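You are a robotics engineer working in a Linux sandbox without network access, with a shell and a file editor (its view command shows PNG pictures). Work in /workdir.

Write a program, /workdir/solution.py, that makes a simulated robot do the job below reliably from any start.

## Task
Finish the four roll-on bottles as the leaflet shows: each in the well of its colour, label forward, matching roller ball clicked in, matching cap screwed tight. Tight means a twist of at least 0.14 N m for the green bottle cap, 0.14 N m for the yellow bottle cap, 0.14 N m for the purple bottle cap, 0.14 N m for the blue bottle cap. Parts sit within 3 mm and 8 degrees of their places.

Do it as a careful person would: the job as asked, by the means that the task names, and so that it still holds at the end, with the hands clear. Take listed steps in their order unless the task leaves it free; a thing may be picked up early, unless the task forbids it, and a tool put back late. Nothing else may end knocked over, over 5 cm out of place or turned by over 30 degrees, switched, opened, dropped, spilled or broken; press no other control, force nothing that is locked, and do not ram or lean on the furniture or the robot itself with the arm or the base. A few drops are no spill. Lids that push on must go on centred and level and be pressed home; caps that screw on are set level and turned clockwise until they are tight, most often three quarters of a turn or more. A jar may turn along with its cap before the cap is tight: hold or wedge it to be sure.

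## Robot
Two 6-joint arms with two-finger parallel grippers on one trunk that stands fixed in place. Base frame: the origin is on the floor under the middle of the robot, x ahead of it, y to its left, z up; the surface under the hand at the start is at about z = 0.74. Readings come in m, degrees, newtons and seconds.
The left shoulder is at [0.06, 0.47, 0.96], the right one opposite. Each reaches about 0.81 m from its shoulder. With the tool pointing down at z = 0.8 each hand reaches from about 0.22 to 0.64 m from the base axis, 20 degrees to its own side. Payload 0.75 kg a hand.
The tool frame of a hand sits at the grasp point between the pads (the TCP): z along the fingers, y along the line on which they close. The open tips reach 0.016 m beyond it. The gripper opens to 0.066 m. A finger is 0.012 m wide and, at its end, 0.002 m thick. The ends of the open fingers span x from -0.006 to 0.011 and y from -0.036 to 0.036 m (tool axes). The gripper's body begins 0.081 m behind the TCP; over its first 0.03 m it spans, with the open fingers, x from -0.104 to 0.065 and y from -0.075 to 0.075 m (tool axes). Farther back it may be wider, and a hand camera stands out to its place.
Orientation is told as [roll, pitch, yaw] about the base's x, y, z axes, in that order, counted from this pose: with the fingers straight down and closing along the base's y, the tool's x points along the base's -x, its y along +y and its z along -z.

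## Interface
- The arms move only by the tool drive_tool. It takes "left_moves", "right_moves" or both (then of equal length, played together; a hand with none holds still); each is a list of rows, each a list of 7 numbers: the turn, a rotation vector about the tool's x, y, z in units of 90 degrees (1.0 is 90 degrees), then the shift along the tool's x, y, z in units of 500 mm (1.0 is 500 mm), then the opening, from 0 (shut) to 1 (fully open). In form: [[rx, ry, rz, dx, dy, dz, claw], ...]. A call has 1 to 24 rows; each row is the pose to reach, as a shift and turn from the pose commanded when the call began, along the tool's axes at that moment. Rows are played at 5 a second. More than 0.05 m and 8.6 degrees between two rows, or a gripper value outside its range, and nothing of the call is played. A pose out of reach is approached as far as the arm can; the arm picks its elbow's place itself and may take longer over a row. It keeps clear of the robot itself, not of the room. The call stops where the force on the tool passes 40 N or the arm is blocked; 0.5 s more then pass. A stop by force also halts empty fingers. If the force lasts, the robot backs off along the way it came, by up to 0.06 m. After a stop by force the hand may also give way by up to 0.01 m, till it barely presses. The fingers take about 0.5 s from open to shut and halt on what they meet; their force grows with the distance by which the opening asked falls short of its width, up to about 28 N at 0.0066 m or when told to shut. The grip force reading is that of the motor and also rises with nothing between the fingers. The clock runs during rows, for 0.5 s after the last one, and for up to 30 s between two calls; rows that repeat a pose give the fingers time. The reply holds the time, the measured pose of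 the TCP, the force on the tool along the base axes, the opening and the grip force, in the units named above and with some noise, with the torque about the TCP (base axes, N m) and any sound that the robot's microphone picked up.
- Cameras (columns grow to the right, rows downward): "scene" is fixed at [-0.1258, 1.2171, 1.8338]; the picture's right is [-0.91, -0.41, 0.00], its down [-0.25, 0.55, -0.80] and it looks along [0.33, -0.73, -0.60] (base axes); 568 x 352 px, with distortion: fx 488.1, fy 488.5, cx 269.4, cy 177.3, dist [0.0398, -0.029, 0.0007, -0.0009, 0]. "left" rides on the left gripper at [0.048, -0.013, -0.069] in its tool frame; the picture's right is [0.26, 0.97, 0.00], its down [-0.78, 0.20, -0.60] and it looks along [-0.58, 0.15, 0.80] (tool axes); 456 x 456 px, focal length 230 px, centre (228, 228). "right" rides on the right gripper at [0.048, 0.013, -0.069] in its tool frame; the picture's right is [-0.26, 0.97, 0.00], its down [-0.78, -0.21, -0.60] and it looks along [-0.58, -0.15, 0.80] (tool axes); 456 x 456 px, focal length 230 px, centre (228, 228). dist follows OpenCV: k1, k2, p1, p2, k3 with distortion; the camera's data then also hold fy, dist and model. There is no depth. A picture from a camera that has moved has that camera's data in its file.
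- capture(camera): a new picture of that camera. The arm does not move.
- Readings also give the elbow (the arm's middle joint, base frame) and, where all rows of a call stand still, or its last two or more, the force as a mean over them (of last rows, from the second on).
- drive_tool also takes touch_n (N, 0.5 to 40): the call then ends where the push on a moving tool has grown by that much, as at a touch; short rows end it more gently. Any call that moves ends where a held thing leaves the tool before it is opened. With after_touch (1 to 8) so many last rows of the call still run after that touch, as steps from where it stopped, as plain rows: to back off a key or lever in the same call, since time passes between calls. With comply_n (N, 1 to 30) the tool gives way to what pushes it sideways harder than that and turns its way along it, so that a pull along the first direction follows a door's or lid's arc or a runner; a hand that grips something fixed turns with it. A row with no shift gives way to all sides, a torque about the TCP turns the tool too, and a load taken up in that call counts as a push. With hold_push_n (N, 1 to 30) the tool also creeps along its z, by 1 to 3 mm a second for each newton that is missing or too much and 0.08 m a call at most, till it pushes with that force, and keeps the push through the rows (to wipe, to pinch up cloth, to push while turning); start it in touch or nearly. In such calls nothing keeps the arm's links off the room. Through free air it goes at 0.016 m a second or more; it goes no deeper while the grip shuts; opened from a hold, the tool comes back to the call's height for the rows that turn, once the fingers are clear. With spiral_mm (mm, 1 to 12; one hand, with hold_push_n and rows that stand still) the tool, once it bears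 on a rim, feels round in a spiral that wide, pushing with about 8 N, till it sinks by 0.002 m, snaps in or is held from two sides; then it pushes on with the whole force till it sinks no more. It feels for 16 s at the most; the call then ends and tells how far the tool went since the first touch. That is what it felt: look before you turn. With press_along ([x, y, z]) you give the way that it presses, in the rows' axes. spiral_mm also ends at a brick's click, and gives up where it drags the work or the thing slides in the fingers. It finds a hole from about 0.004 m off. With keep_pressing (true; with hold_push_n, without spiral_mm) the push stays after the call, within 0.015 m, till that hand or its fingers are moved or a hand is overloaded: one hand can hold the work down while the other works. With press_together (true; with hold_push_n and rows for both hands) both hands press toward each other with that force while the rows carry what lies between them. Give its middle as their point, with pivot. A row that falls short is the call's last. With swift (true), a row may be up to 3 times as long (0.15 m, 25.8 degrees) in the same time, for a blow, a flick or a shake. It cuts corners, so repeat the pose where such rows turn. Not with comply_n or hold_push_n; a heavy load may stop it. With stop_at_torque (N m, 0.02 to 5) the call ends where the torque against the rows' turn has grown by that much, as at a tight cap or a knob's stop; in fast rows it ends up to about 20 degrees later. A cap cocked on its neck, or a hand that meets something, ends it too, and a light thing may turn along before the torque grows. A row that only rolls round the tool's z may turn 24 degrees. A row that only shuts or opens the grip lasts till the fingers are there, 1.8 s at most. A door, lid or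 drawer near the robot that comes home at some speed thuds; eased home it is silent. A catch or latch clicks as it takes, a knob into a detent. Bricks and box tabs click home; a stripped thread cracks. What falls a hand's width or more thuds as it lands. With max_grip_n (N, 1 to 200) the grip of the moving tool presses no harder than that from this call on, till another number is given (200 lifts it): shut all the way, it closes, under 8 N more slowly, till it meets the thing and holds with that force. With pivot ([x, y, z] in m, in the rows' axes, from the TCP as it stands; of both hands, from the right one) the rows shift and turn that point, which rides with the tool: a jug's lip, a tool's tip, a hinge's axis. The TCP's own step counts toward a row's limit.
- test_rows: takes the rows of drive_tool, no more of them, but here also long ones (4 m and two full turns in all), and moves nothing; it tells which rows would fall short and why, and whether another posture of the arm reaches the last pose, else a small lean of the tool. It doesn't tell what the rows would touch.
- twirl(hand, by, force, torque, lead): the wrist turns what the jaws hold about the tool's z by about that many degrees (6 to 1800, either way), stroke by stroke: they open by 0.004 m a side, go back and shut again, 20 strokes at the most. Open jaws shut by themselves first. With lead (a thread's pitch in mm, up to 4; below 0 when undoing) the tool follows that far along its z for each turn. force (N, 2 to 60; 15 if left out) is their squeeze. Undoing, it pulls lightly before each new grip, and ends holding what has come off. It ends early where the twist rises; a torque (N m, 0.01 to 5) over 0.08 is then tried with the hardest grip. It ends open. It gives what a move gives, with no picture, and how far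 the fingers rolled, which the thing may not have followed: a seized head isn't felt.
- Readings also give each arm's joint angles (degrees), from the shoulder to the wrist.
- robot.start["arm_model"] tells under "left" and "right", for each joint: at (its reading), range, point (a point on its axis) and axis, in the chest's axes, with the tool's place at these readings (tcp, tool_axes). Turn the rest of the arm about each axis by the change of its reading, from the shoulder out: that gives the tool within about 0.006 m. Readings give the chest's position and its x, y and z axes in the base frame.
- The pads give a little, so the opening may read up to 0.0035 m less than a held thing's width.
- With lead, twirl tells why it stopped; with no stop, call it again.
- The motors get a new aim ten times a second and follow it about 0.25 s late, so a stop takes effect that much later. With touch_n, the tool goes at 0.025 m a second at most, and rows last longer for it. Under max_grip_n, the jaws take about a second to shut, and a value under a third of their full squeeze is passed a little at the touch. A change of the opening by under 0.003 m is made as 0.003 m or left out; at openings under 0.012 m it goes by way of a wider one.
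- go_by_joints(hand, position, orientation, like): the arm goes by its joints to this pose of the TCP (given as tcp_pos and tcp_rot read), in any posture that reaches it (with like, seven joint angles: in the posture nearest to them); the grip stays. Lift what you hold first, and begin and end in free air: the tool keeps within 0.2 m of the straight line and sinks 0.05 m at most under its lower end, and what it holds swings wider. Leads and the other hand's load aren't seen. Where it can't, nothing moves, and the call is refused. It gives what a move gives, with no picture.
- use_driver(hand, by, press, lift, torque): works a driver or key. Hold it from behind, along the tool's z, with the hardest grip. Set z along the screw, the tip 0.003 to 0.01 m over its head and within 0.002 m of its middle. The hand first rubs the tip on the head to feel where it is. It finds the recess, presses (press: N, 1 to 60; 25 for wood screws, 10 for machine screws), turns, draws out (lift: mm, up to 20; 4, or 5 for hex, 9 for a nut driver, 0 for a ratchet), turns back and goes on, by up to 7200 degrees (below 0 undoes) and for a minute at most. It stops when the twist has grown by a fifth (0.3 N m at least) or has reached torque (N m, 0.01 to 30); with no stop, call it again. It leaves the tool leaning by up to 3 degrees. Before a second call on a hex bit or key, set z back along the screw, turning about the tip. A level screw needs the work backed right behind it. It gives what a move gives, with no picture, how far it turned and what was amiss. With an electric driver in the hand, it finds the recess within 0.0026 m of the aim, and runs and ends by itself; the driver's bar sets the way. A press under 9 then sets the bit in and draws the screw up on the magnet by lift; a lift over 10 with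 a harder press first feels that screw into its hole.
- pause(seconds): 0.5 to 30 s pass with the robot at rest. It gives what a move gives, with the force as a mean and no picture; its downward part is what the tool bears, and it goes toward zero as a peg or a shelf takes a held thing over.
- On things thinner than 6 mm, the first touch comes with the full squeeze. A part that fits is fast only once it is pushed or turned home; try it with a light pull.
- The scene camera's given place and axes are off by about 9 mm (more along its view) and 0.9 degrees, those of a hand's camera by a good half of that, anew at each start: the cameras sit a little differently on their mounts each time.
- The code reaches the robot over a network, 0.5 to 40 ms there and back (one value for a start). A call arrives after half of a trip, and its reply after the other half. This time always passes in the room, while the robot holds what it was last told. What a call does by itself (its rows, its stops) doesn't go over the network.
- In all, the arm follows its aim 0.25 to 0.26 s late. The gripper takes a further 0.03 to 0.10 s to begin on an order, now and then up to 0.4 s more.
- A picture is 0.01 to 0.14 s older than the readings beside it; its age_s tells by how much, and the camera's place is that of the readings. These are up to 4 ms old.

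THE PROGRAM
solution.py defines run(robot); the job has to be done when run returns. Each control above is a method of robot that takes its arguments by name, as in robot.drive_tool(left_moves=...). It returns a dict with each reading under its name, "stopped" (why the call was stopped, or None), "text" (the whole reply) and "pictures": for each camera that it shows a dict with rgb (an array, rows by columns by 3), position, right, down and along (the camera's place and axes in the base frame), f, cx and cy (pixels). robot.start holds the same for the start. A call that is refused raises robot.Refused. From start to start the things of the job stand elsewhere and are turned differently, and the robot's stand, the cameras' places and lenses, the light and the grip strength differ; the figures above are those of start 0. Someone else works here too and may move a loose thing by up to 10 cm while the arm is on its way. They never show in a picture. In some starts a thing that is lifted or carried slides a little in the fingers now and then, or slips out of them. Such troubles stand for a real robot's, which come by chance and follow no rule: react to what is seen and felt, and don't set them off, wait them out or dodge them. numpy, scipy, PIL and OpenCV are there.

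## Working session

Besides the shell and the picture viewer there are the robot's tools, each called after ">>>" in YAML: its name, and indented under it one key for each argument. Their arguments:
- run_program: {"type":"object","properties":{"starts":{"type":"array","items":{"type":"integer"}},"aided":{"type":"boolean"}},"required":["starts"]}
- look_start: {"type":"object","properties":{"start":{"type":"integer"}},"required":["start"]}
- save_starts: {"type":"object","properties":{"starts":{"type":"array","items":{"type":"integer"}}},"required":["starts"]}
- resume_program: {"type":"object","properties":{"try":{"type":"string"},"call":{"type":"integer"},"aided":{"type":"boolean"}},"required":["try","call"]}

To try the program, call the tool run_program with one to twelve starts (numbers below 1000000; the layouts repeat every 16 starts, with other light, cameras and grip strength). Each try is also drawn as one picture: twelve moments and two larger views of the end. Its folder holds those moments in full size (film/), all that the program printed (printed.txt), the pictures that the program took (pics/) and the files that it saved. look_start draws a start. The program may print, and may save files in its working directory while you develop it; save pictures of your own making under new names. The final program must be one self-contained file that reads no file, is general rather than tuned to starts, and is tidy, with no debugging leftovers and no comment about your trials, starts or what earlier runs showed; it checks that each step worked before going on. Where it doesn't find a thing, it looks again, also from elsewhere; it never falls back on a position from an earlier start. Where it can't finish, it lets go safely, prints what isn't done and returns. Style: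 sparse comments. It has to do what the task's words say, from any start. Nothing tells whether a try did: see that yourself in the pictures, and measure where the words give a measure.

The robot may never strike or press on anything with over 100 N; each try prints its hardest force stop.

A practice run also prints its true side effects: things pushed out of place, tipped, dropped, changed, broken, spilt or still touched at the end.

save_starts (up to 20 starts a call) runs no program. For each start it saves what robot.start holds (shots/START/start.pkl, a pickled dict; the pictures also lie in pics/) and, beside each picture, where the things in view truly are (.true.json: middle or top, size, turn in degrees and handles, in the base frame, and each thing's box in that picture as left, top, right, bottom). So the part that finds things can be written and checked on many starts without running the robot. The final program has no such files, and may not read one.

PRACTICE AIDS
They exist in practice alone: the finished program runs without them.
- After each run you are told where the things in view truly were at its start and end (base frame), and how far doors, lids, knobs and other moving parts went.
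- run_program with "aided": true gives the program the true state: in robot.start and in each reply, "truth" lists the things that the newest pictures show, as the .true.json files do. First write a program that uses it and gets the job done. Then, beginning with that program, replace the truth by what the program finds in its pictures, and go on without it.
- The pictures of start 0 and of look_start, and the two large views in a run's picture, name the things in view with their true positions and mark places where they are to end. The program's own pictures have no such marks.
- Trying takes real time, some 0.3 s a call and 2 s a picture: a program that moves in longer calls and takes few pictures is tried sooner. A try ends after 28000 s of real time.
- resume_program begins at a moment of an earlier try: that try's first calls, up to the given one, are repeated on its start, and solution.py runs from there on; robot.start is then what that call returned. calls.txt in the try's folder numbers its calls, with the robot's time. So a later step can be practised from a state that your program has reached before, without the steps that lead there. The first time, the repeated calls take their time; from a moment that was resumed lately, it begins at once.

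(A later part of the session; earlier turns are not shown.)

```bash
cd /workdir; cat src/c_things.py src/d_world.py
```

```text
# ---------------------------------------------------------------- the things

PITCH, RACK_TOP, WELL_Y, WELL_FLOOR = 55.0, 32.2, 6.0, 10.0
BOTTLE_HEIGHT = 74.0
PATCHES = [box([x - 15.27, x + 15.27], [-33.3, -15.7], [RACK_TOP]) for x in (np.arange(4) - 1.5) * PITCH]
SLEEVE = [np.array([[x, y, z] for x, y in ((14.4, -14.8), (14.8, -14.4), (14.8, 14.4), (14.4, 14.8))
                    for z in (5.4, 51.5)]) @ rot_z(k * np.pi / 2).T * MM for k in range(4)]
WELL_WALLS = [box([15.5], [-17, 17], [0, RACK_TOP]) @ rot_z(k * np.pi / 2).T for k in range(4)]
BODIES = {
    'rack': [box([-118, 118], [-38, 38], [0, RACK_TOP])],
    'bottle': [box([-15, 15], [-15, 15], [0, 57]), lathe((9, 57), (9, BOTTLE_HEIGHT), n=12)],
    'roller': [lathe((5.24, -11.5), (6.34, -10.08), (6.34, -3.67)), lathe((8.7, -3.67), (8.7, -2)),
               lathe((7.92, -2), (7.92, 6.16), (5.58, 8.44))],
    'cap': [lathe((12.5, -16.5), (12.5, 15.3), (11.2, 16.5))],
}
BALL = lathe((4.6, 8.5), (3.6, 10.3), (1.5, 11.5), n=12)
WIDTHS = {'bottle': 30 * MM, 'roller': 16.5 * MM, 'cap': 25 * MM}
MIDDLES = {'bottle': 28.45 * MM}
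# How a thing can rest on the table, as the height of its middle and its tilt; the usual way comes first.
STANCES = {'rack': [(0, 0)], 'patch': [(RACK_TOP, 0)], 'bottle': [(28.45, 0), (15, 90)],
           'roller': [(8.6, 95), (11.5, 0)], 'cap': [(12.5, 90), (16.5, 0)]}


def resting(kind, x, y, yaw, stance=0):
    """The pose of a thing with its middle over x, y; a lying one's z runs from its foot to its head, along yaw."""
    height, lean = STANCES[kind][stance]
    return pose(rot_z(yaw) @ rot_y(lean * DEG), [x, y, TABLE + height * MM]) @ pose(None, -MIDDLES.get(kind, 0) * UP)


def seen_faces(T):
    eye = inv(T)[:3, 3]
    return [k for k in range(4) if rot_z(k * np.pi / 2)[:, 0] @ eye > 0.025]


class Thing:
    """The rack, a bottle (label on its -y), a roller or a cap. state: lost, loose, held or fitted."""

    def __init__(self, kind, colour=None, T=None):
        self.kind, self.colour, self.T = kind, colour, T
        self.state = 'lost' if T is None else 'loose'
        self.clues = []

    def __str__(self):
        return f'{self.colour} {self.kind}' if self.colour else self.kind

    @property
    def place(self):
        return self.T[:3, 3]

    @property
    def middle(self):
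        return apply(self.T, MIDDLES.get(self.kind, 0) * UP)

    @property
    def lying(self):
        return abs(self.T[2, 2]) < 0.7

    @property
    def yaw(self):
        return heading(self.T[:3, 2 if self.lying else 0])

    def model(self, covers):
        """Its coloured parts for a Fit."""
        def parts(T):
            if self.kind == 'rack':
                return [(colour, [apply(T, patch)], covers) for colour, patch in zip(COLOURS, PATCHES)]
            shapes = [SLEEVE[k] for k in seen_faces(T)] if self.kind == 'bottle' else BODIES[self.kind]
            if self.kind == 'roller' and self.state == 'fitted':
                shapes = shapes[1:]
            own = [apply(T, BALL)] if self.kind == 'roller' and T[:3, 2] @ unit(T[:3, 3]) < 0.3 else []
            return [(self.colour, [apply(T, shape) for shape in shapes], covers + own)]
        return parts


COMPASS = np.array([[np.cos(a), np.sin(a)] for a in np.arange(24) * np.pi / 12])
GUESSES = {('patch', 0): range(0, 180, 10), ('bottle', 0): range(0, 90, 10), ('bottle', 1): range(0, 180, 10),
           ('roller', 0): range(0, 360, 15), ('roller', 1): [0], ('cap', 0): range(0, 180, 10), ('cap', 1): [0]}


def blobs(view, colour):
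    """The colour's blobs as (middle, extent in each direction, whether that extent is in sight)."""
    hidden = view.mask(view.fingers(), 3)
    mask = ((view.score(colour) > 0.5) & ~hidden).astype(np.uint8)
    mask = cv2.morphologyEx(mask, cv2.MORPH_CLOSE, np.ones((3, 3)))
    beside = cv2.dilate(hidden.astype(np.uint8), np.ones((5, 5))) > 0
    for contour in cv2.findContours(mask, cv2.RETR_EXTERNAL, cv2.CHAIN_APPROX_NONE)[0]:
        if cv2.contourArea(contour) > 45:
            uv = contour[:, 0]
            cut = beside[uv[:, 1], uv[:, 0]] | ~view.within(uv, 1)
            reach = (uv - uv.mean(0)) @ COMPASS.T
            whole = ~((reach > reach.max(0) - 0.7) & cut[:, None]).any(0)
            if whole.mean() > 0.6:
                yield uv.mean(0), reach.max(0) + 0.4, whole


def match_blob(view, camera, kind, stance, middle, extent, whole):
    """The kind's resting pose that best explains a blob, as (misfit, x, y, yaw)."""
    level = TABLE + STANCES[kind][stance][0] * MM
    spot, back = view.on_plane(middle, level, camera), inv(camera)
    best = (np.inf, 0, 0, 0)
    if not (0.15 < spot[0] < 0.8 and abs(spot[1]) < 0.55 and norm(spot - camera[:3, 3]) < 0.5):
        return best
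    for yaw in np.radians(GUESSES[kind, stance]):
        T = back @ resting(kind, spot[0], spot[1], yaw, stance)
        shapes = ([PATCHES[0] - PATCHES[0].mean(0)] if kind == 'patch' else
                  [SLEEVE[k] for k in seen_faces(T)] if kind == 'bottle' else BODIES[kind])
        if shapes:
            shown = ((view.project(apply(T, np.vstack(shapes))) - middle) @ COMPASS.T).max(0)
            A, size = np.column_stack([COMPASS, shown])[whole], shown.mean()
            x = np.linalg.solve(A.T @ A, A.T @ (extent - shown)[whole])
            form = np.std(A @ x - (extent - shown)[whole])
            misfit = np.hypot(form / (0.3 + 0.025 * size), x[2] / (0.07 + 0.5 / size))
            if misfit < best[0]:
                best = (misfit, *view.on_plane(middle + x[:2], level, camera)[:2], yaw)
    return best


class Hint:
    """What a blob in a picture may be."""

    def __init__(self, view, kind, stance, colour, weight, x, y, yaw):
        self.view, self.kind, self.stance, self.colour, self.weight = view, kind, stance, colour, weight
        self.place, self.yaw = np.array([x, y]), yaw


def hints_in(view, colours=COLOURS, stances=(0,)):
    camera, hints = view.camera, []
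    for colour in colours:
        for middle, extent, whole in blobs(view, colour):
            matches = {key: match_blob(view, camera, *key, middle, extent, whole) for key in GUESSES if key[1] in stances}
            limit = min(3., min(match[0] for match in matches.values()) + 1)
            trust = min(1., extent.mean() / 12) * whole.mean() ** 2
            hints += [Hint(view, *key, colour, trust * np.exp(-misfit ** 2 / 4), *where)
                      for key, (misfit, *where) in matches.items() if misfit < limit]
    return hints


def clusters(hints, radius):
    """Groups of hints at one place, the weightiest first."""
    groups = []
    while hints:
        near = [[b for b in hints if norm(a.place - b.place) < radius] for a in hints]
        groups.append(max(near, key=lambda group: sum(hint.weight for hint in group)))
        hints = [hint for hint in hints if hint not in groups[-1]]
    return groups


def rack_from(hints, radius):
    """The rack's pose on which most of the coloured patches agree, and those patches."""
    patches = [hint for hint in hints if hint.kind == 'patch']
    middles = np.array([PATCHES[COLOURS.index(hint.colour)].mean(0) for hint in patches])
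    best = (0, None, [])
    for (i, a), (j, b) in itertools.combinations(enumerate(patches), 2):
        gap = middles[j] - middles[i]
        if a.view is b.view and gap[0] and abs(norm(b.place - a.place) / norm(gap) - 1) < 0.12:
            yaw = heading(b.place - a.place) - heading(gap)
            T = resting('rack', *(a.place - (rot_z(yaw) @ middles[i])[:2]), yaw)
            near = [hint for hint, at in zip(patches, apply(T, middles)) if norm(hint.place - at[:2]) < radius]
            weight = sum(hint.weight for hint in near) * len({hint.colour for hint in near})
            if weight > best[0]:
                best = (weight, T, near)
    return best[1:]


def label_clue(view, bottle, T, hidden):
    """For each face of the bottle, evidence for (above 0) or against its bearing the label."""
    clue, eye = np.zeros(4), inv(T)[:3, 3]
    grid = np.array([[14.8, y, z] for z in range(12, 47) for y in range(-11, 12)]) * MM
    score, level = view.score(bottle.colour), view.rgb.min(2)
    for k in range(4):
        points = grid @ rot_z(k * np.pi / 2).T
        frontal = unit(eye - points.mean(0)) @ rot_z(k * np.pi / 2)[:, 0]
        uv = view.project(apply(T, points)).reshape(35, 23, 2)
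        shown = (view.within(uv) & (sample(hidden, uv) < 0.5)).all(1)
        if frontal < 0.25 or not shown[13:25].all():
            continue
        rows = np.log(sample(level, uv).mean(1) + 8)
        plain = shown & (sample(score, uv).mean(1) > 0.7)
        if plain.sum() >= 6:
            band = np.convolve(rows, np.ones(5) / 5, 'same')[13:22].max() - np.percentile(rows[plain], 30)
            size = frontal * view.f * 8 * MM / norm(eye)
            clue[k] = ramp(size, 1.5, 5) * np.clip((band - 0.2) / 0.1, -1.3, 2)
    return clue


def neck_clue(view, T):
    """How much amber shows where a bottle at T (camera frame) has its neck."""
    uv = view.project(apply(T, lathe((5, 62), (5, 66), (5, 70), n=8)))[None]
    return float((sample(view.score('amber'), uv) * view.within(uv)).mean())


def opening_clue(view, cap, T, hidden):
    """Evidence that the cap is open at its -z end (above 0) or at the other; a hollow darkens toward its near rim."""
    eye = inv(T)[:3, 3]
    end = np.sign(eye[2])
    frontal = unit(eye - [0, 0, end * 0.0165])[2] * end
    points = lathe(*[(r, end * 16.5) for r in (3, 5, 6.5, 8, 11.3)], n=24)
    uv = view.project(apply(T, points))[None]
    if frontal < 0.3 or not (view.within(uv) & (sample(hidden, uv) < 0.5)).all():
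        return 0.
    level = np.log(sample(view.rgb, uv)[0, :-24].mean(1) + 8)
    slope = np.polyfit(points[:-24, :2] @ unit(eye[:2]) / (20 * MM), level, 1)[0]
    size = frontal * view.f * 20 * MM / norm(eye)
    return end * ramp(size, 7, 18) * np.clip((slope + 0.15) / 0.3, -2, 1.5)


# ---------------------------------------------------------------- the table and the arms' errors

ARM_ERRORS = np.concatenate([[2 * DEG] * 6, [5 * MM] * 3, [0.5 * DEG] * 3, [1.5 * MM] * 3, [0.6 * DEG] * 3])
VIEW_ERRORS = np.array([0.4 * MM] * 3 + [0.1 * DEG] * 3)
ON_TABLE = np.array([4 * MM, 4 * MM, 2 * MM, 1 * DEG, 1 * DEG, 15 * DEG])
CLOSE_UP = np.array([4 * MM, 4 * MM, 0.5 * MM, 0.4 * DEG, 0.4 * DEG, 15 * DEG])
SETTLED = np.array([1 * MM, 1 * MM, 0.7 * MM, 0.4 * DEG, 0.4 * DEG, 0.4 * DEG])


class Sighting:
    """A thing's pose in one picture (camera frame), with the information that the picture gives on it."""

    def __init__(self, view, thing, T, information, pull):
        self.view, self.thing, self.T = view, thing, T
        values, vectors = np.linalg.eigh(information)
        keep = values > 1.
        self.root = np.sqrt(values[keep])[:, None] * vectors.T[keep]
        self.aim = vectors.T[keep] @ pull / np.sqrt(values[keep])


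def bearing(hint, thing):
    """A hint as a sighting that tells only in which direction the thing lies."""
    camera = hint.view.camera
    spot = np.append(hint.place, TABLE + STANCES[hint.kind][0][0] * MM)
    own = PATCHES[COLOURS.index(hint.colour)].mean(0) if hint.kind == 'patch' else MIDDLES.get(hint.kind, 0) * UP
    lever = thing.T[:3, :3] @ own
    ray = spot - camera[:3, 3]
    across = np.eye(3) - np.outer(unit(ray), unit(ray))
    J = across @ np.hstack([np.eye(3), np.cross(lever, np.eye(3))]) * hint.view.f / norm(ray) / 1.5
    return Sighting(hint.view, thing, inv(camera) @ pose(thing.T[:3, :3], spot - lever), J.T @ J * hint.weight, np.zeros(6))


def adjust(arms, sightings, rounds=6):
    """Finds the arms' errors and the things' places that agree best with all sightings."""
    things = list(dict.fromkeys(s.thing for s in sightings))
    views = list(dict.fromkeys(s.view for s in sightings))
    spreads = ([ARM_ERRORS] * len(arms) + [VIEW_ERRORS] * len(views) + [[0.1, 0.1, 1.]] * len(things))
    ends = np.cumsum([0] + [len(spread) for spread in spreads])
    slots = {key: np.arange(a, b) for key, a, b in zip(arms + views + things, ends, ends[1:])}
    prior = np.concatenate(spreads) ** -2.
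    slack = {view: np.zeros(6) for view in views}
    for scale in np.geomspace(20, 3, rounds):
        H, g, cameras = np.diag(prior), np.zeros(len(prior)), {}
        for arm in arms:
            g[slots[arm]] = -arm.errors * prior[slots[arm]]
        for view in views:
            g[slots[view]] = -slack[view] * prior[slots[view]]
            C = view.camera
            moved = [view.arm.tool_at(view.joints, 1e-5 * e) @ view.arm.mount for e in np.eye(len(ARM_ERRORS))]
            J = np.array([[*(M - C)[:3, 3], *(M[:3, :3] @ C[:3, :3].T)[[2, 0, 1], [1, 2, 0]]] for M in moved]).T / 1e-5
            cameras[view] = pose(turn(slack[view][3:]) @ C[:3, :3], C[:3, 3] + slack[view][:3]), np.hstack([J, np.eye(6)])
        for s in sightings:
            camera, J = cameras[s.view]
            seen = camera @ s.T
            spin = Rotation.from_matrix(s.thing.T[:3, :3] @ seen[:3, :3].T).as_rotvec()
            error = s.root @ np.concatenate([s.thing.place - seen[:3, 3], spin]) - s.aim
            lever = np.eye(6)
            lever[:3, 3:] = np.cross(seen[:3, 3] - camera[:3, 3], np.eye(3))
            A = s.root @ np.hstack([-lever @ J, np.eye(6)[:, [0, 1, 5]]])
            columns = np.concatenate([slots[s.view.arm], slots[s.view], slots[s.thing]])
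            s.weight = 1 / (1 + error @ error / scale ** 2)
            H[np.ix_(columns, columns)] += s.weight * A.T @ A
            g[columns] -= s.weight * A.T @ error
        step = np.linalg.solve(H, g)
        for arm in arms:
            arm.errors = arm.errors + step[slots[arm]]
        for view in views:
            slack[view] = slack[view] + step[slots[view]]
        for thing in things:
            x, y, yaw = step[slots[thing]]
            thing.T = pose(rot_z(yaw) @ thing.T[:3, :3], thing.place + [x, y, 0])


class World:
    def __init__(self, arms):
        self.arms = arms
        self.rack = Thing('rack')
        self.parts = {(kind, colour): Thing(kind, colour) for kind in ('bottle', 'roller', 'cap') for colour in COLOURS}

    def known(self):
        return [thing for thing in [self.rack, *self.parts.values()] if thing.state != 'lost']

    def covers(self, view, thing, T):
        """The fingers and the things that may hide the thing at T, in the camera frame."""
        back, shapes = inv(view.camera), view.fingers()
        middle = apply(back @ T, BODIES[thing.kind][0].mean(0))
        for other in self.known():
            if other.kind == thing.kind and other.colour == thing.colour:
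                continue
            if other.kind == 'rack' and thing.kind == 'bottle' and self.in_rack(T[:3, 3]):
                sunk = back @ shifted(T, (TABLE - T[2, 3]) * UP)
                shapes += [apply(sunk, WELL_WALLS[k]) for k in seen_faces(sunk)]
                continue
            for shape in BODIES[other.kind]:
                points = apply(back @ other.T, shape)
                if other.kind == 'rack':
                    eye, spot = inv(back @ other.T)[:3, 3], apply(inv(other.T), T[:3, 3])
                    nearer = ((np.sign(spot[:2]) * (eye - spot)[:2] < 0) | (abs(spot[:2]) < [0.118, 0.038])).all()
                else:
                    nearer = thing.kind == 'rack' or norm(points.mean(0)) < norm(middle)
                if nearer:
                    shapes.append(points)
        return shapes

    def fit(self, view, thing, T=None, spread=ON_TABLE, search=0., axes=np.eye(3), across=(1, 1, 0)):
        """Fits the thing near the pose T (base frame) in one picture; None if it is out of view."""
        T = thing.T if T is None else T
        camera = view.camera
        guess = inv(camera) @ T
        middle = apply(guess, BODIES[thing.kind][0].mean(0))
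        if middle[2] < 0.03 or not view.within(view.project(middle), -200 if thing.kind == 'rack' else -10):
            return None
        model, axes = thing.model(self.covers(view, thing, T)), camera[:3, :3].T @ axes
        start = best_shift(view, model, guess, lattice(search * np.array(across), search / 6) @ axes.T) if search else None
        fit = Fit(view, model, guess, spread, axes, start)
        fit.pose = camera @ fit.T
        return fit

    def sight(self, view, thing):
        fit = self.fit(view, thing)
        if fit and fit.good > 0.6 and fit.seen > 25:
            return Sighting(view, thing, fit.T, fit.information, fit.pull)

    def support(self, views, thing):
        """How well the pictures bear out the thing's pose, and the pose refined."""
        weights, moves, neck = [], [], 0.
        for view in views:
            if norm(view.camera[:3, 3] - thing.place) < 0.45:
                fit = self.fit(view, thing, spread=ON_TABLE * 0.6)
                if fit and fit.good > 0.5:
                    weights.append(min(fit.seen, 70) / 70 * ramp(fit.good, 0.5, 0.9))
                    moves.append(untwist(inv(thing.T) @ slid(thing.T, fit.pose)))
                    neck += weights[-1] * neck_clue(view, fit.T) * (thing.kind == 'bottle' and thing.lying)
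        if not sum(weights):
            return 0., thing.T
        return 0.8 * sum(weights) + 0.3 * neck if thing.kind == 'bottle' and thing.lying else sum(weights), \
            thing.T @ twist(np.average(moves, 0, weights))

    def in_rack(self, place):
        return self.rack.T is not None and (abs(apply(inv(self.rack.T), [*place[:2], TABLE])[:2]) < [0.118, 0.038]).all()

    def rough_calibration(self, views):
        hints = [hint for view in views for hint in hints_in(view)]
        self.rack.T, patches = rack_from(hints, 0.03)
        if self.rack.T is None:
            raise Trouble('the rack is not in sight')
        sightings = [bearing(hint, self.rack) for hint in patches]
        for kind, colour in self.parts:
            own = [h for h in hints if (h.kind, h.colour) == (kind, colour) and not self.in_rack(h.place)]
            for group in clusters(own, 0.025)[:1]:
                thing = Thing(kind, colour, resting(kind, *group[0].place, 0))
                sightings += [bearing(hint, thing) for hint in group]
        adjust(self.arms, sightings)

    def discover(self, views, things, enough=0.9, stances=(0,)):
        """Looks for the things in the pictures, with nothing assumed of their places."""
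        colours = [c for c in COLOURS if any(thing.colour in (c, None) for thing in things)]
        hints = [hint for view in views for hint in hints_in(view, colours, stances)]
        for thing in things:
            if thing.kind == 'rack':
                poses = [T for T in rack_from(hints, 0.008)[:1] if T is not None]
            else:
                poses = [T for stance in stances for T in self.candidates(hints, thing, stance)]
            trials = [self.support(views, Thing(thing.kind, thing.colour, T)) for T in poses]
            support, T = max(trials, key=lambda trial: trial[0], default=(0, None))
            if support > enough:
                if thing.T is None or norm(thing.place - T[:3, 3]) > 3 * MM or abs(thing.T[:3, 2] @ T[:3, 2]) < 0.98:
                    thing.T, thing.clues = T, []
                thing.state = 'loose'

    def candidates(self, hints, thing, stance):
        rivals = [other.middle[:2] for other in self.known() if other is not thing and other.kind != 'rack']
        own = [h for h in hints if (h.kind, h.stance, h.colour) == (thing.kind, stance, thing.colour)
               and not self.in_rack(h.place) and all(norm(h.place - rival) > 0.012 for rival in rivals)]
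        for group in clusters(own, 0.01)[:3]:
            place = np.average([hint.place for hint in group], 0, [hint.weight for hint in group])
            yaws = [hint.yaw for hint in sorted(group, key=lambda hint: -hint.weight)[:3]]
            if (thing.kind, stance) in (('roller', 0), ('bottle', 1)):
                yaws.append(yaws[0] + np.pi)
            yield from (resting(thing.kind, *place, yaw, stance) for yaw in set(yaws))

    def rack_shift(self, view, place):
        """How far the picture has the rack off its known pose at that place; 0 if it cannot tell."""
        fit = self.fit(view, self.rack, spread=SETTLED)
        if fit and fit.shown > 70:
            return norm((apply(fit.pose @ inv(self.rack.T), place) - place)[:2]) if fit.good > 0.6 else np.inf
        fits = [self.fit(view, thing, spread=SETTLED) for thing in self.known()
                if thing.kind == 'bottle' and thing.state == 'fitted']
        return 0. if max([fit.good for fit in fits if fit and fit.shown > 120], default=1) > 0.4 else np.inf

    def calibrate(self, views):
        for _ in range(2):
            sightings = [self.sight(view, thing) for view in views for thing in self.known()
                         if norm(view.camera[:3, 3] - thing.place) < 0.5]
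            adjust(self.arms, [s for s in sightings if s])

    def read_clues(self, view, thing, fit=None):
        """Notes what the picture tells of a bottle's label or a cap's open end, and turns the pose to suit."""
        fit = fit or self.fit(view, thing, spread=ON_TABLE * 0.5)
        if not has_look_alikes(thing) or not fit or fit.good < 0.5:
            return
        hidden = view.mask(self.covers(view, thing, thing.T), 2).astype(np.float32)
        if thing.kind == 'cap':
            clue = opening_clue(view, thing, fit.T, hidden)
            clue = np.array([clue, -clue]) / 2
        else:
            clue = np.roll(label_clue(view, thing, fit.T, hidden), 1)
        thing.clues.append(clue)
        k = int(np.argmax(sum(thing.clues)))
        thing.clues = [np.roll(c, -k) for c in thing.clues]
        thing.T = thing.T @ pose(rot_x(k * np.pi) if thing.kind == 'cap' else rot_z(k * np.pi / 2))


def has_look_alikes(thing):
    return thing.kind == 'cap' or thing.kind == 'bottle' and not thing.lying


def certainty(thing):
    """By how much the thing's pose leads the best of its look-alikes."""
    if not has_look_alikes(thing):
        return np.inf
    return sum(thing.clues)[0] - sum(thing.clues)[1:].max() if thing.clues else 0.
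```

```bash
cd /workdir; cat src/e_arm.py src/f_plan.py
```

```text
# ---------------------------------------------------------------- an arm

OPEN = 0.066
ROW_SHIFT, ROW_TURN = 0.046, 8.2 * DEG
FRICTION = np.radians([0.1, 0.3, 0.45, 0.15, 0.18, 0.12])
SAG = np.radians([0, 1.45, 1.2, 0, 0, 0])
GIVE = np.radians([0.4, 0.25, 0.33, 0.87, 0.36, 6.2])


def camera_pose(picture):
    axes = np.column_stack([picture['right'], picture['down'], picture['along']])
    return pose(Rotation.from_matrix(axes).as_matrix(), picture['position'])


def between(A, B, share):
    return A @ twist(untwist(inv(A) @ B) * share)


def steps(A, B, shift, spin=ROW_TURN):
    x = untwist(inv(A) @ B)
    count = int(np.ceil(max(norm(x[:3]) / shift, norm(x[3:]) / spin, 1e-6)))
    return [A @ twist(x * k / count) for k in range(1, count + 1)]


class Arm:
    """Moves in true poses: it allows for the errors of its readings and for its soft, rubbing joints."""

    def __init__(self, robot, side):
        self.robot, self.side = robot, side
        self.shoulder = np.array(robot.start['chest position']) + [0.06, 0.47 * SIDES[side], 0]
        self.errors, self.mount = np.zeros(len(ARM_ERRORS)), MOUNTS[side]
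        self.sounds = ''
        self.note(robot.start)
        self.told_mount = inv(self.read) @ camera_pose(robot.start['pictures'][side])
        self.aim, self.goal, self.in_step = self.read, self.joints, False
        self.way, self.trim, self.opening = np.zeros(6), np.zeros(6), OPEN
        self.held = self.grasp = self.taken_from = None

    def note(self, reply):
        self.reply = reply
        R = Rotation.from_euler('xyz', reply[f'{self.side}_tcp_rot'], degrees=True).as_matrix() @ DOWN
        self.read = pose(R, reply[f'{self.side}_tcp_pos'])
        self.joints = backward(self.shoulder, self.read)
        self.width = reply[f'{self.side}_gripper_width']
        self.force = np.array(reply[f'{self.side}_ft_force'])
        self.torque = np.array(reply[f'{self.side}_wrist_torque'])
        self.sounds += ''.join(line for line in reply['text'].splitlines() if line.startswith('heard'))

    def tool_at(self, joints, extra=0):
        e = self.errors + extra
        return shifted(twist(e[6:12]) @ forward(np.zeros(3), joints + e[:6])[0] @ twist(e[12:]), self.shoulder)

    def joints_for(self, T):
        e = self.errors
        return backward(np.zeros(3), inv(twist(e[6:12])) @ shifted(T, -self.shoulder) @ inv(twist(e[12:]))) - e[:6]

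    @property
    def tool(self):
        return self.tool_at(self.joints)

    def order(self, joints, sag=1.):
        """The pose to command so that the joints come to rest at these angles."""
        T, elbow = forward(np.zeros(3), joints)
        wrist, out = T[:3, 3] - T[:3, 2] * HAND, rot_z(joints[0])[:, 0]
        beyond = (1.25 * (wrist - elbow) + 0.072 * T[:3, 2]) @ out
        load = np.array([0, beyond + 2 * elbow @ out, beyond, 0, 0, 0])
        lag = self.way * (FRICTION + [0, 0.65 * DEG * abs(load[1]), 0, 0, 0, 0])
        return forward(self.shoulder, joints - sag * load * SAG + lag + self.trim)[0]

    def play(self, aims, **options):
        """Commands the poses, one a row."""
        while aims:
            rows, turned, last = [], 0., self.aim
            for aim in aims[:24]:
                turned += norm(untwist(inv(last) @ aim)[3:])
                if turned > 170 * DEG:
                    break
                x, last = untwist(inv(self.aim) @ aim), aim
                rows.append([*map(float, x[3:] / (np.pi / 2)), *map(float, x[:3] / 0.5), self.opening / OPEN])
            self.note(self.robot.drive_tool(**{f'{self.side}_moves': rows}, **options))
            self.aim, aims = last, aims[len(rows):]
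            stopped, short = self.reply['stopped'], 'out of reach' in self.reply['text']
            if stopped or short or 'spiral_mm' in options:
                self.lose_step()
            if stopped:
                self.note(self.robot.pause(seconds=1.))
            self.check_hold()
            if stopped or short and aims:
                raise Stopped(stopped or 'out of reach')

    def check_hold(self):
        thing = self.held
        if thing and self.width < WIDTHS[thing.kind] - 6 * MM:
            thing.T, thing.state = self.tool @ self.grasp, 'lost'
            self.held = self.grasp = None
            raise Changed(f'the {thing} slipped out of the fingers')

    def lose_step(self):
        """The robot has changed the commanded pose; it is guessed until the next free move resets it."""
        self.goal, self.trim, self.way = self.joints, np.zeros(6), np.zeros(6)
        self.aim, self.in_step = self.order(self.joints, 0.77), False

    def regain_step(self, joints=None):
        self.goal = self.goal if joints is None else joints
        aim = self.order(self.goal)
        angles = np.insert(self.goal / DEG, 2, 0) * np.where([1, 0, 0, 0, 1, 0, 1], -SIDES[self.side], 1)
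        rpy = Rotation.from_matrix(aim[:3, :3] @ DOWN).as_euler('xyz', degrees=True)
        self.note(self.robot.go_by_joints(hand=self.side, position=aim[:3, 3].tolist(), orientation=rpy.tolist(),
                                          like=angles.tolist()))
        self.aim, self.in_step = aim, True

    def follow(self, path, shift=ROW_SHIFT, rest=1, **options):
        """Moves through a list of joint angles, with rows of at most shift."""
        aims, last = [self.aim], self.joints
        for joints in path:
            moves = abs(joints - last) > 0.04 * DEG
            self.way, last = np.where(moves, np.sign(joints - last), self.way), np.where(moves, joints, last)
            self.goal = joints
            aims += steps(aims[-1], self.order(joints), shift)
        self.play(aims[1:] + aims[-1:] * rest, **options)

    def line(self, start, end, shift=0.02):
        return [self.joints_for(T) for T in steps(start, end, shift)]

    def move(self, T, speed=0.1, learn=0.):
        """Moves straight to T; later moves make up for the share learn of what it then lacks."""
        self.follow(self.line(self.tool_at(self.goal), T, speed / 5), min(ROW_SHIFT, 0.4 * speed))
        self.trim = np.clip(self.trim + learn * (self.goal - self.joints), -3 * DEG, 3 * DEG)

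    def jacobian(self, joints):
        T = self.tool_at(joints)
        moved = [self.tool_at(joints + 1e-6 * e) for e in np.eye(6)]
        return np.array([[*(M - T)[:3, 3], *(M[:3, :3] @ T[:3, :3].T)[[2, 0, 1], [1, 2, 0]]] for M in moved]).T / 1e-6

    def press(self, T, push, point):
        """Strains the joints so that the tool, held at T, pushes straight down on the point."""
        joints, force = self.joints_for(T), -push * UP
        self.follow([joints + GIVE * (self.jacobian(joints).T @ [*force, *np.cross(point - T[:3, 3], force)])], 0.005, 2)

    def relax(self):
        self.move(self.tool, 0.03)

    def seek_hole(self):
        """Feels round with the held thing, which bears on a rim, until it sinks in."""
        with contextlib.suppress(Stopped):
            self.play([self.aim] * 10, hold_push_n=8, spiral_mm=5, press_along=(-self.aim[2, :3]).tolist())

    def open_to(self, width, rest=3, **options):
        self.opening = float(np.clip(width, 0, OPEN))
        self.play([self.aim] * rest, **options)

    def look(self):
        picture = self.robot.capture(camera=self.side)['pictures'][self.side]
        self.joints = backward(self.shoulder, camera_pose(picture) @ inv(self.told_mount))
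        view = View(picture, self, self.joints, self.width)
        if self.held:
            self.held.T = view.tool @ self.grasp
        return view


# ---------------------------------------------------------------- room to move

CELL, MAP_CORNER, MAP_SIZE = 0.005, np.array([0.2, -0.55]), (130, 220)
LOWEST = np.radians([-120, -90, 24, -160, 17, -166])
HIGHEST = np.radians([120, 68, 160, 160, 120, 166])


def shell(x, y, z, step):
    """Points on the faces of a box (mm)."""
    ticks = [np.linspace(a, b, int(np.ceil((b - a) / step)) + 1) for a, b in (x, y, z)]
    points = np.stack(np.meshgrid(*ticks), -1).reshape(-1, 3)
    return points[((points == points.min(0)) | (points == points.max(0))).any(1)] * MM


HAND_POINTS = np.vstack([shell([-25, 25], [-75, 75], [-105, -75], 25), shell([25, 66], [-24, 24], [-92, -60], 16),
                         shell([-110, -30], [-26, 26], [-135, -95], 27), shell([-32, 32], [-32, 32], [-235, -105], 33)])
FINGER_POINTS = np.vstack([np.linspace(a, b, 8) for a, b in (([-5, 0, 16], [-27, 5, -53]), ([10, 0, 16], [20, 4, -36]),
                                                             ([-5, 2, 16], [-27, 27, -53]), ([10, 2, 16], [20, 26, -36]),
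                                                             ([3, 2, 16], [-3, 27, -45]))]
                          + [shell([-27, 25], [5, 27], [-72, -45], 27) / MM]) * MM
PLATFORM = (pose(None, [0, 0, 0.6]), np.array([0.19, 0.7, 0.235]))


def bounds(T, shape):
    return T @ pose(None, (shape.max(0) + shape.min(0)) / 2), (shape.max(0) - shape.min(0)) / 2


class Room:
    """What stands on the table besides the job's things: tall boards, and a map of low things."""

    def __init__(self, world, views):
        cells = np.stack(np.meshgrid(*map(np.arange, MAP_SIZE), indexing='ij'), -1) * CELL + MAP_CORNER
        grid = np.dstack([cells, np.full(MAP_SIZE, TABLE)])
        odd, seen = np.zeros(MAP_SIZE), np.zeros(MAP_SIZE)
        for view in views:
            camera = view.camera
            back, points = inv(camera), apply(inv(camera), grid)
            uv = view.project(points)
            own = [apply(back @ thing.T, shape) for thing in world.known() for shape in BODIES[thing.kind]]
            hidden = view.mask(view.fingers() + own, 4).astype(np.float32)
            weight = (points[..., 2] > 0.02) * view.within(uv) * (sample(hidden, uv) < 0.1)
            weight = weight * ramp((camera[2, 3] - TABLE) / np.linalg.norm(points, axis=-1), 0.3, 0.55)
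            u, v = view.wood - np.clip(view.wood - WOOD, -0.1, 0.1) * 0.7
            foreign = np.maximum(ramp(u - view.u, 0.1, 0.2), ramp(abs(view.v - v), 0.3, 0.45))
            foreign = np.maximum(foreign, ramp(view.value, 45, 25))
            odd, seen = odd + weight * sample(foreign.astype(np.float32), uv), seen + weight
        taken = ((odd > 0.6 * seen) & (seen > 0.1)).astype(np.uint8)
        taken = cv2.morphologyEx(cv2.morphologyEx(taken, cv2.MORPH_OPEN, np.ones((2, 2))), cv2.MORPH_CLOSE, np.ones((3, 3)))
        for thing in world.known():
            corners = apply(thing.T, np.vstack(BODIES[thing.kind]))[:, :2]
            outline_cells = cv2.convexHull(np.round((corners - MAP_CORNER) / CELL).astype(np.int32)[:, ::-1].copy())
            cv2.fillConvexPoly(taken, outline_cells, 0)
            cv2.polylines(taken, [outline_cells], True, 0, 5)
        self.places = np.array([thing.place[:2] for thing in world.known()])
        taken[cells[..., 0] < self.places[:, 0].min()] = 0
        self.gap = cv2.distanceTransform(1 - taken, cv2.DIST_L2, 5) * CELL - CELL
        self.boxes = [PLATFORM]
        wide = cv2.morphologyEx(taken * (cells[..., 0] > 0.5), cv2.MORPH_OPEN, np.ones((3, 25)), borderValue=0)
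        count, labels = cv2.connectedComponents(wide)
        for k in range(1, count):
            front = cells[labels == k][:, 0].min()
            ys = cells[(labels == k) & (cells[..., 0] < front + 0.04)][:, 1]
            board = box([0, 150], [ys.min() / MM - 10, ys.max() / MM + 10], [0, 280])
            self.boxes.append(bounds(pose(rot_y(12 * DEG), [front - 0.005, 0, TABLE]), board))


class Obstacles:
    """Distances to the room and to all known things but those left out."""

    def __init__(self, world, without=()):
        boxes = world.room.boxes + [bounds(thing.T, shape) for thing in world.known()
                                    if thing not in without and thing.state != 'held'
                                    for shape in ([np.vstack(BODIES['roller'])] if thing.kind == 'roller'
                                                  else BODIES[thing.kind])]
        backs = np.array([inv(T) for T, _ in boxes])
        self.turns, self.shifts = backs[:, :3, :3].reshape(-1, 3).T, backs[:, :3, 3].ravel()
        self.halves = np.concatenate([half for _, half in boxes])
        self.gap = world.room.gap

    def distance(self, points):
        d = (abs(points @ self.turns + self.shifts) - self.halves).reshape(len(points), -1, 3)
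        outside = np.maximum(d, 0)
        squared = np.einsum('pbk,pbk->pb', outside, outside).min()
        nearest = np.sqrt(squared) if squared else d.max(2).min()
        i, j = np.clip(((points[:, :2] - MAP_CORNER) / CELL + 0.5).astype(int), 0, np.array(MAP_SIZE) - 1).T
        return min(nearest, np.maximum(self.gap[i, j], points[:, 2] - TABLE - 0.058).min())

    def body(self, T):
        points = apply(T, HAND_POINTS)
        return min(self.distance(points), points[:, 2].min() - TABLE)

    def fingers(self, T, width):
        return self.distance(apply(T, np.vstack(jaws(FINGER_POINTS, width))))

    def cost(self, T, width):
        """How cramped the hand is at T: 0 if free, infinite if it would touch."""
        body = self.body(T)
        fingers = self.fingers(T, width) if body > 0.003 else -1
        if fingers < -0.001:
            return np.inf
        return 5 * ramp(body, 0.022, 0.003) ** 3 + 6 * ramp(fingers, 0.01, -0.001) ** 3


def strain(joints):
    """How awkward a posture is: 0 if easy, infinite if out of reach."""
    if (joints < LOWEST).any() or (joints > HIGHEST).any():
        return np.inf
    q = joints / DEG
    return float(2 * ramp(q[2], 55, 24) ** 2 + 2 * ramp(q[4], 38, 17) ** 2 + ramp(abs(q[3]), 95, 160)
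                 + 3 * ramp(q[1], 56, 68) ** 2 + ramp(q[4], 105, 120)
                 + 0.5 * ramp(abs(q[5]), 130, 166) + ramp(q[2], 140, 160))


def posture_cost(arm, T, rise=0.05):
    """The strain at T and where the hand hovers above it."""
    low = arm.joints_for(T)
    cost = strain(low)
    if cost < np.inf:
        high = arm.joints_for(shifted(T, rise * UP))
        cost = max(cost, 0.7 * strain(high)) if abs(high - low).max() < 35 * DEG else np.inf
    return cost


def cheapest(options, first, second, tries=60):
    """The option with the least sum of two costs, as (cost, option); the second cost is slow to find."""
    best = (np.inf, None)
    ranked = sorted(((first(option), k) for k, option in enumerate(options)))
    for cost, k in ranked[:tries]:
        if cost >= best[0]:
            break
        cost += second(options[k])
        if cost < best[0]:
            best = (cost, options[k])
    return best


def joint_line(arm, start, end):
    count = int(np.ceil(abs(end - start).max() / (4 * DEG))) + 1
    dense = [start + (end - start) * k / count for k in range(count + 1)]
    poses = [forward(arm.shoulder, q)[0] for q in dense]
    rows = [max(norm(x[:3]) / ROW_SHIFT, norm(x[3:]) / ROW_TURN) for x in
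            (untwist(inv(A) @ B) for A, B in zip(poses, poses[1:]))]
    count = int(np.ceil(max(rows) * count * 1.1)) or 1
    return [start + (end - start) * k / count for k in range(1, count + 1)]


def raised(arm, T, height, inward):
    """Joint angles with the hand lifted from T to the height, and drawn toward the shoulder if need be."""
    toward = unit((arm.shoulder - T[:3, 3] + HAND * T[:3, 2]) * [1, 1, 0])
    for drawn in np.arange(inward, 0.3, 0.005):
        joints = arm.joints_for(shifted(T, UP * max(0, height - T[2, 3]) + drawn * toward))
        if joints[2] > LOWEST[2]:
            break
    return np.clip(joints, LOWEST - 5 * DEG, HIGHEST + 2 * DEG)


def route(arm, obstacles, T):
    """Legs of joint angles that take the hand, and what it holds, to T by way of free air."""
    here, start, end = arm.tool_at(arm.goal), arm.goal, arm.joints_for(T)
    load = apply(arm.grasp, np.vstack(BODIES[arm.held.kind])[::3]) if arm.held else np.zeros((1, 3))

    def room(P):
        points = np.vstack([apply(P, load), *apply(P, np.array(jaws(FINGER_POINTS, max(arm.width, arm.opening))))])
        return min(obstacles.body(P), obstacles.distance(points), points[:, 2].min() - TABLE)

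    def slack(joints):
        P = arm.tool_at(joints)
        away = [untwist(inv(E) @ P) for E in (here, T)]
        needed = [free - 0.002 + 0.25 * (norm(x[:3]) + 0.03 * norm(x[3:])) for free, x in zip(ends, away)]
        return room(P) - min(0.022, *needed)

    ends, best = (room(here), room(T)), (-0.014, None)
    for height, inward in sorted(itertools.product((0, 0.86, 0.89, 0.92, 0.96, 1.), (0, 0.05, 0.11)),
                                 key=lambda o: max(o[0], 0.85) + 1.5 * o[1]):
        stops = [start, raised(arm, here, height, inward), raised(arm, T, height, inward), end]
        if inward:
            stops[1:3] = [raised(arm, here, min(height, 0.89), 0), *stops[1:3], raised(arm, T, min(height, 0.89), 0)]
        stops = stops[:1] + [b for a, b in zip(stops, stops[1:-1]) if min(abs(b - a).max(), abs(b - end).max()) > DEG] + [end]
        legs = [joint_line(arm, a, b) for a, b in zip(stops, stops[1:])]
        path = [start] + sum(legs, [])
        worst = min(min(slack((a + b) / 2), slack(b)) for a, b in zip(path, path[1:]))
        if worst > best[0]:
            best = (worst, legs)
        if worst >= 0:
            break
    if best[1] is None:
        raise Trouble('no free way for the arm')
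    return best[1]


def viewpoint(arms, obstacles, spot, wish, distance, busy):
    """An arm and a tool pose from which the camera sees the spot; wish rates the direction to the camera."""
    options = []
    for arm, yaw, lean, far in itertools.product(arms, np.arange(0, 360, 20) * DEG, np.radians([-10, 5, 20, 35]),
                                                 (distance, 1.4 * distance)):
        R = facing(yaw, lean)
        sight = R @ unit([-0.36, 0, 0.93])
        T = pose(R, spot - sight * far - R @ arm.mount[:3, 3])
        if strain(arm.joints_for(T)) < np.inf:
            options.append((arm, T, wish(-sight) + (far - distance) * 20 + 0.5 * (arm is not busy)))
    _, best = cheapest(options, lambda o: posture_cost(*o[:2], 0.02) + o[2] + 0.3 * abs(o[0].joints_for(o[1]) - o[0].goal).max(),
                       lambda o: obstacles.cost(shifted(o[1], -0.012 * UP), OPEN))
    if best is None:
        raise Trouble('no place to look from')
    return best[:2]
```

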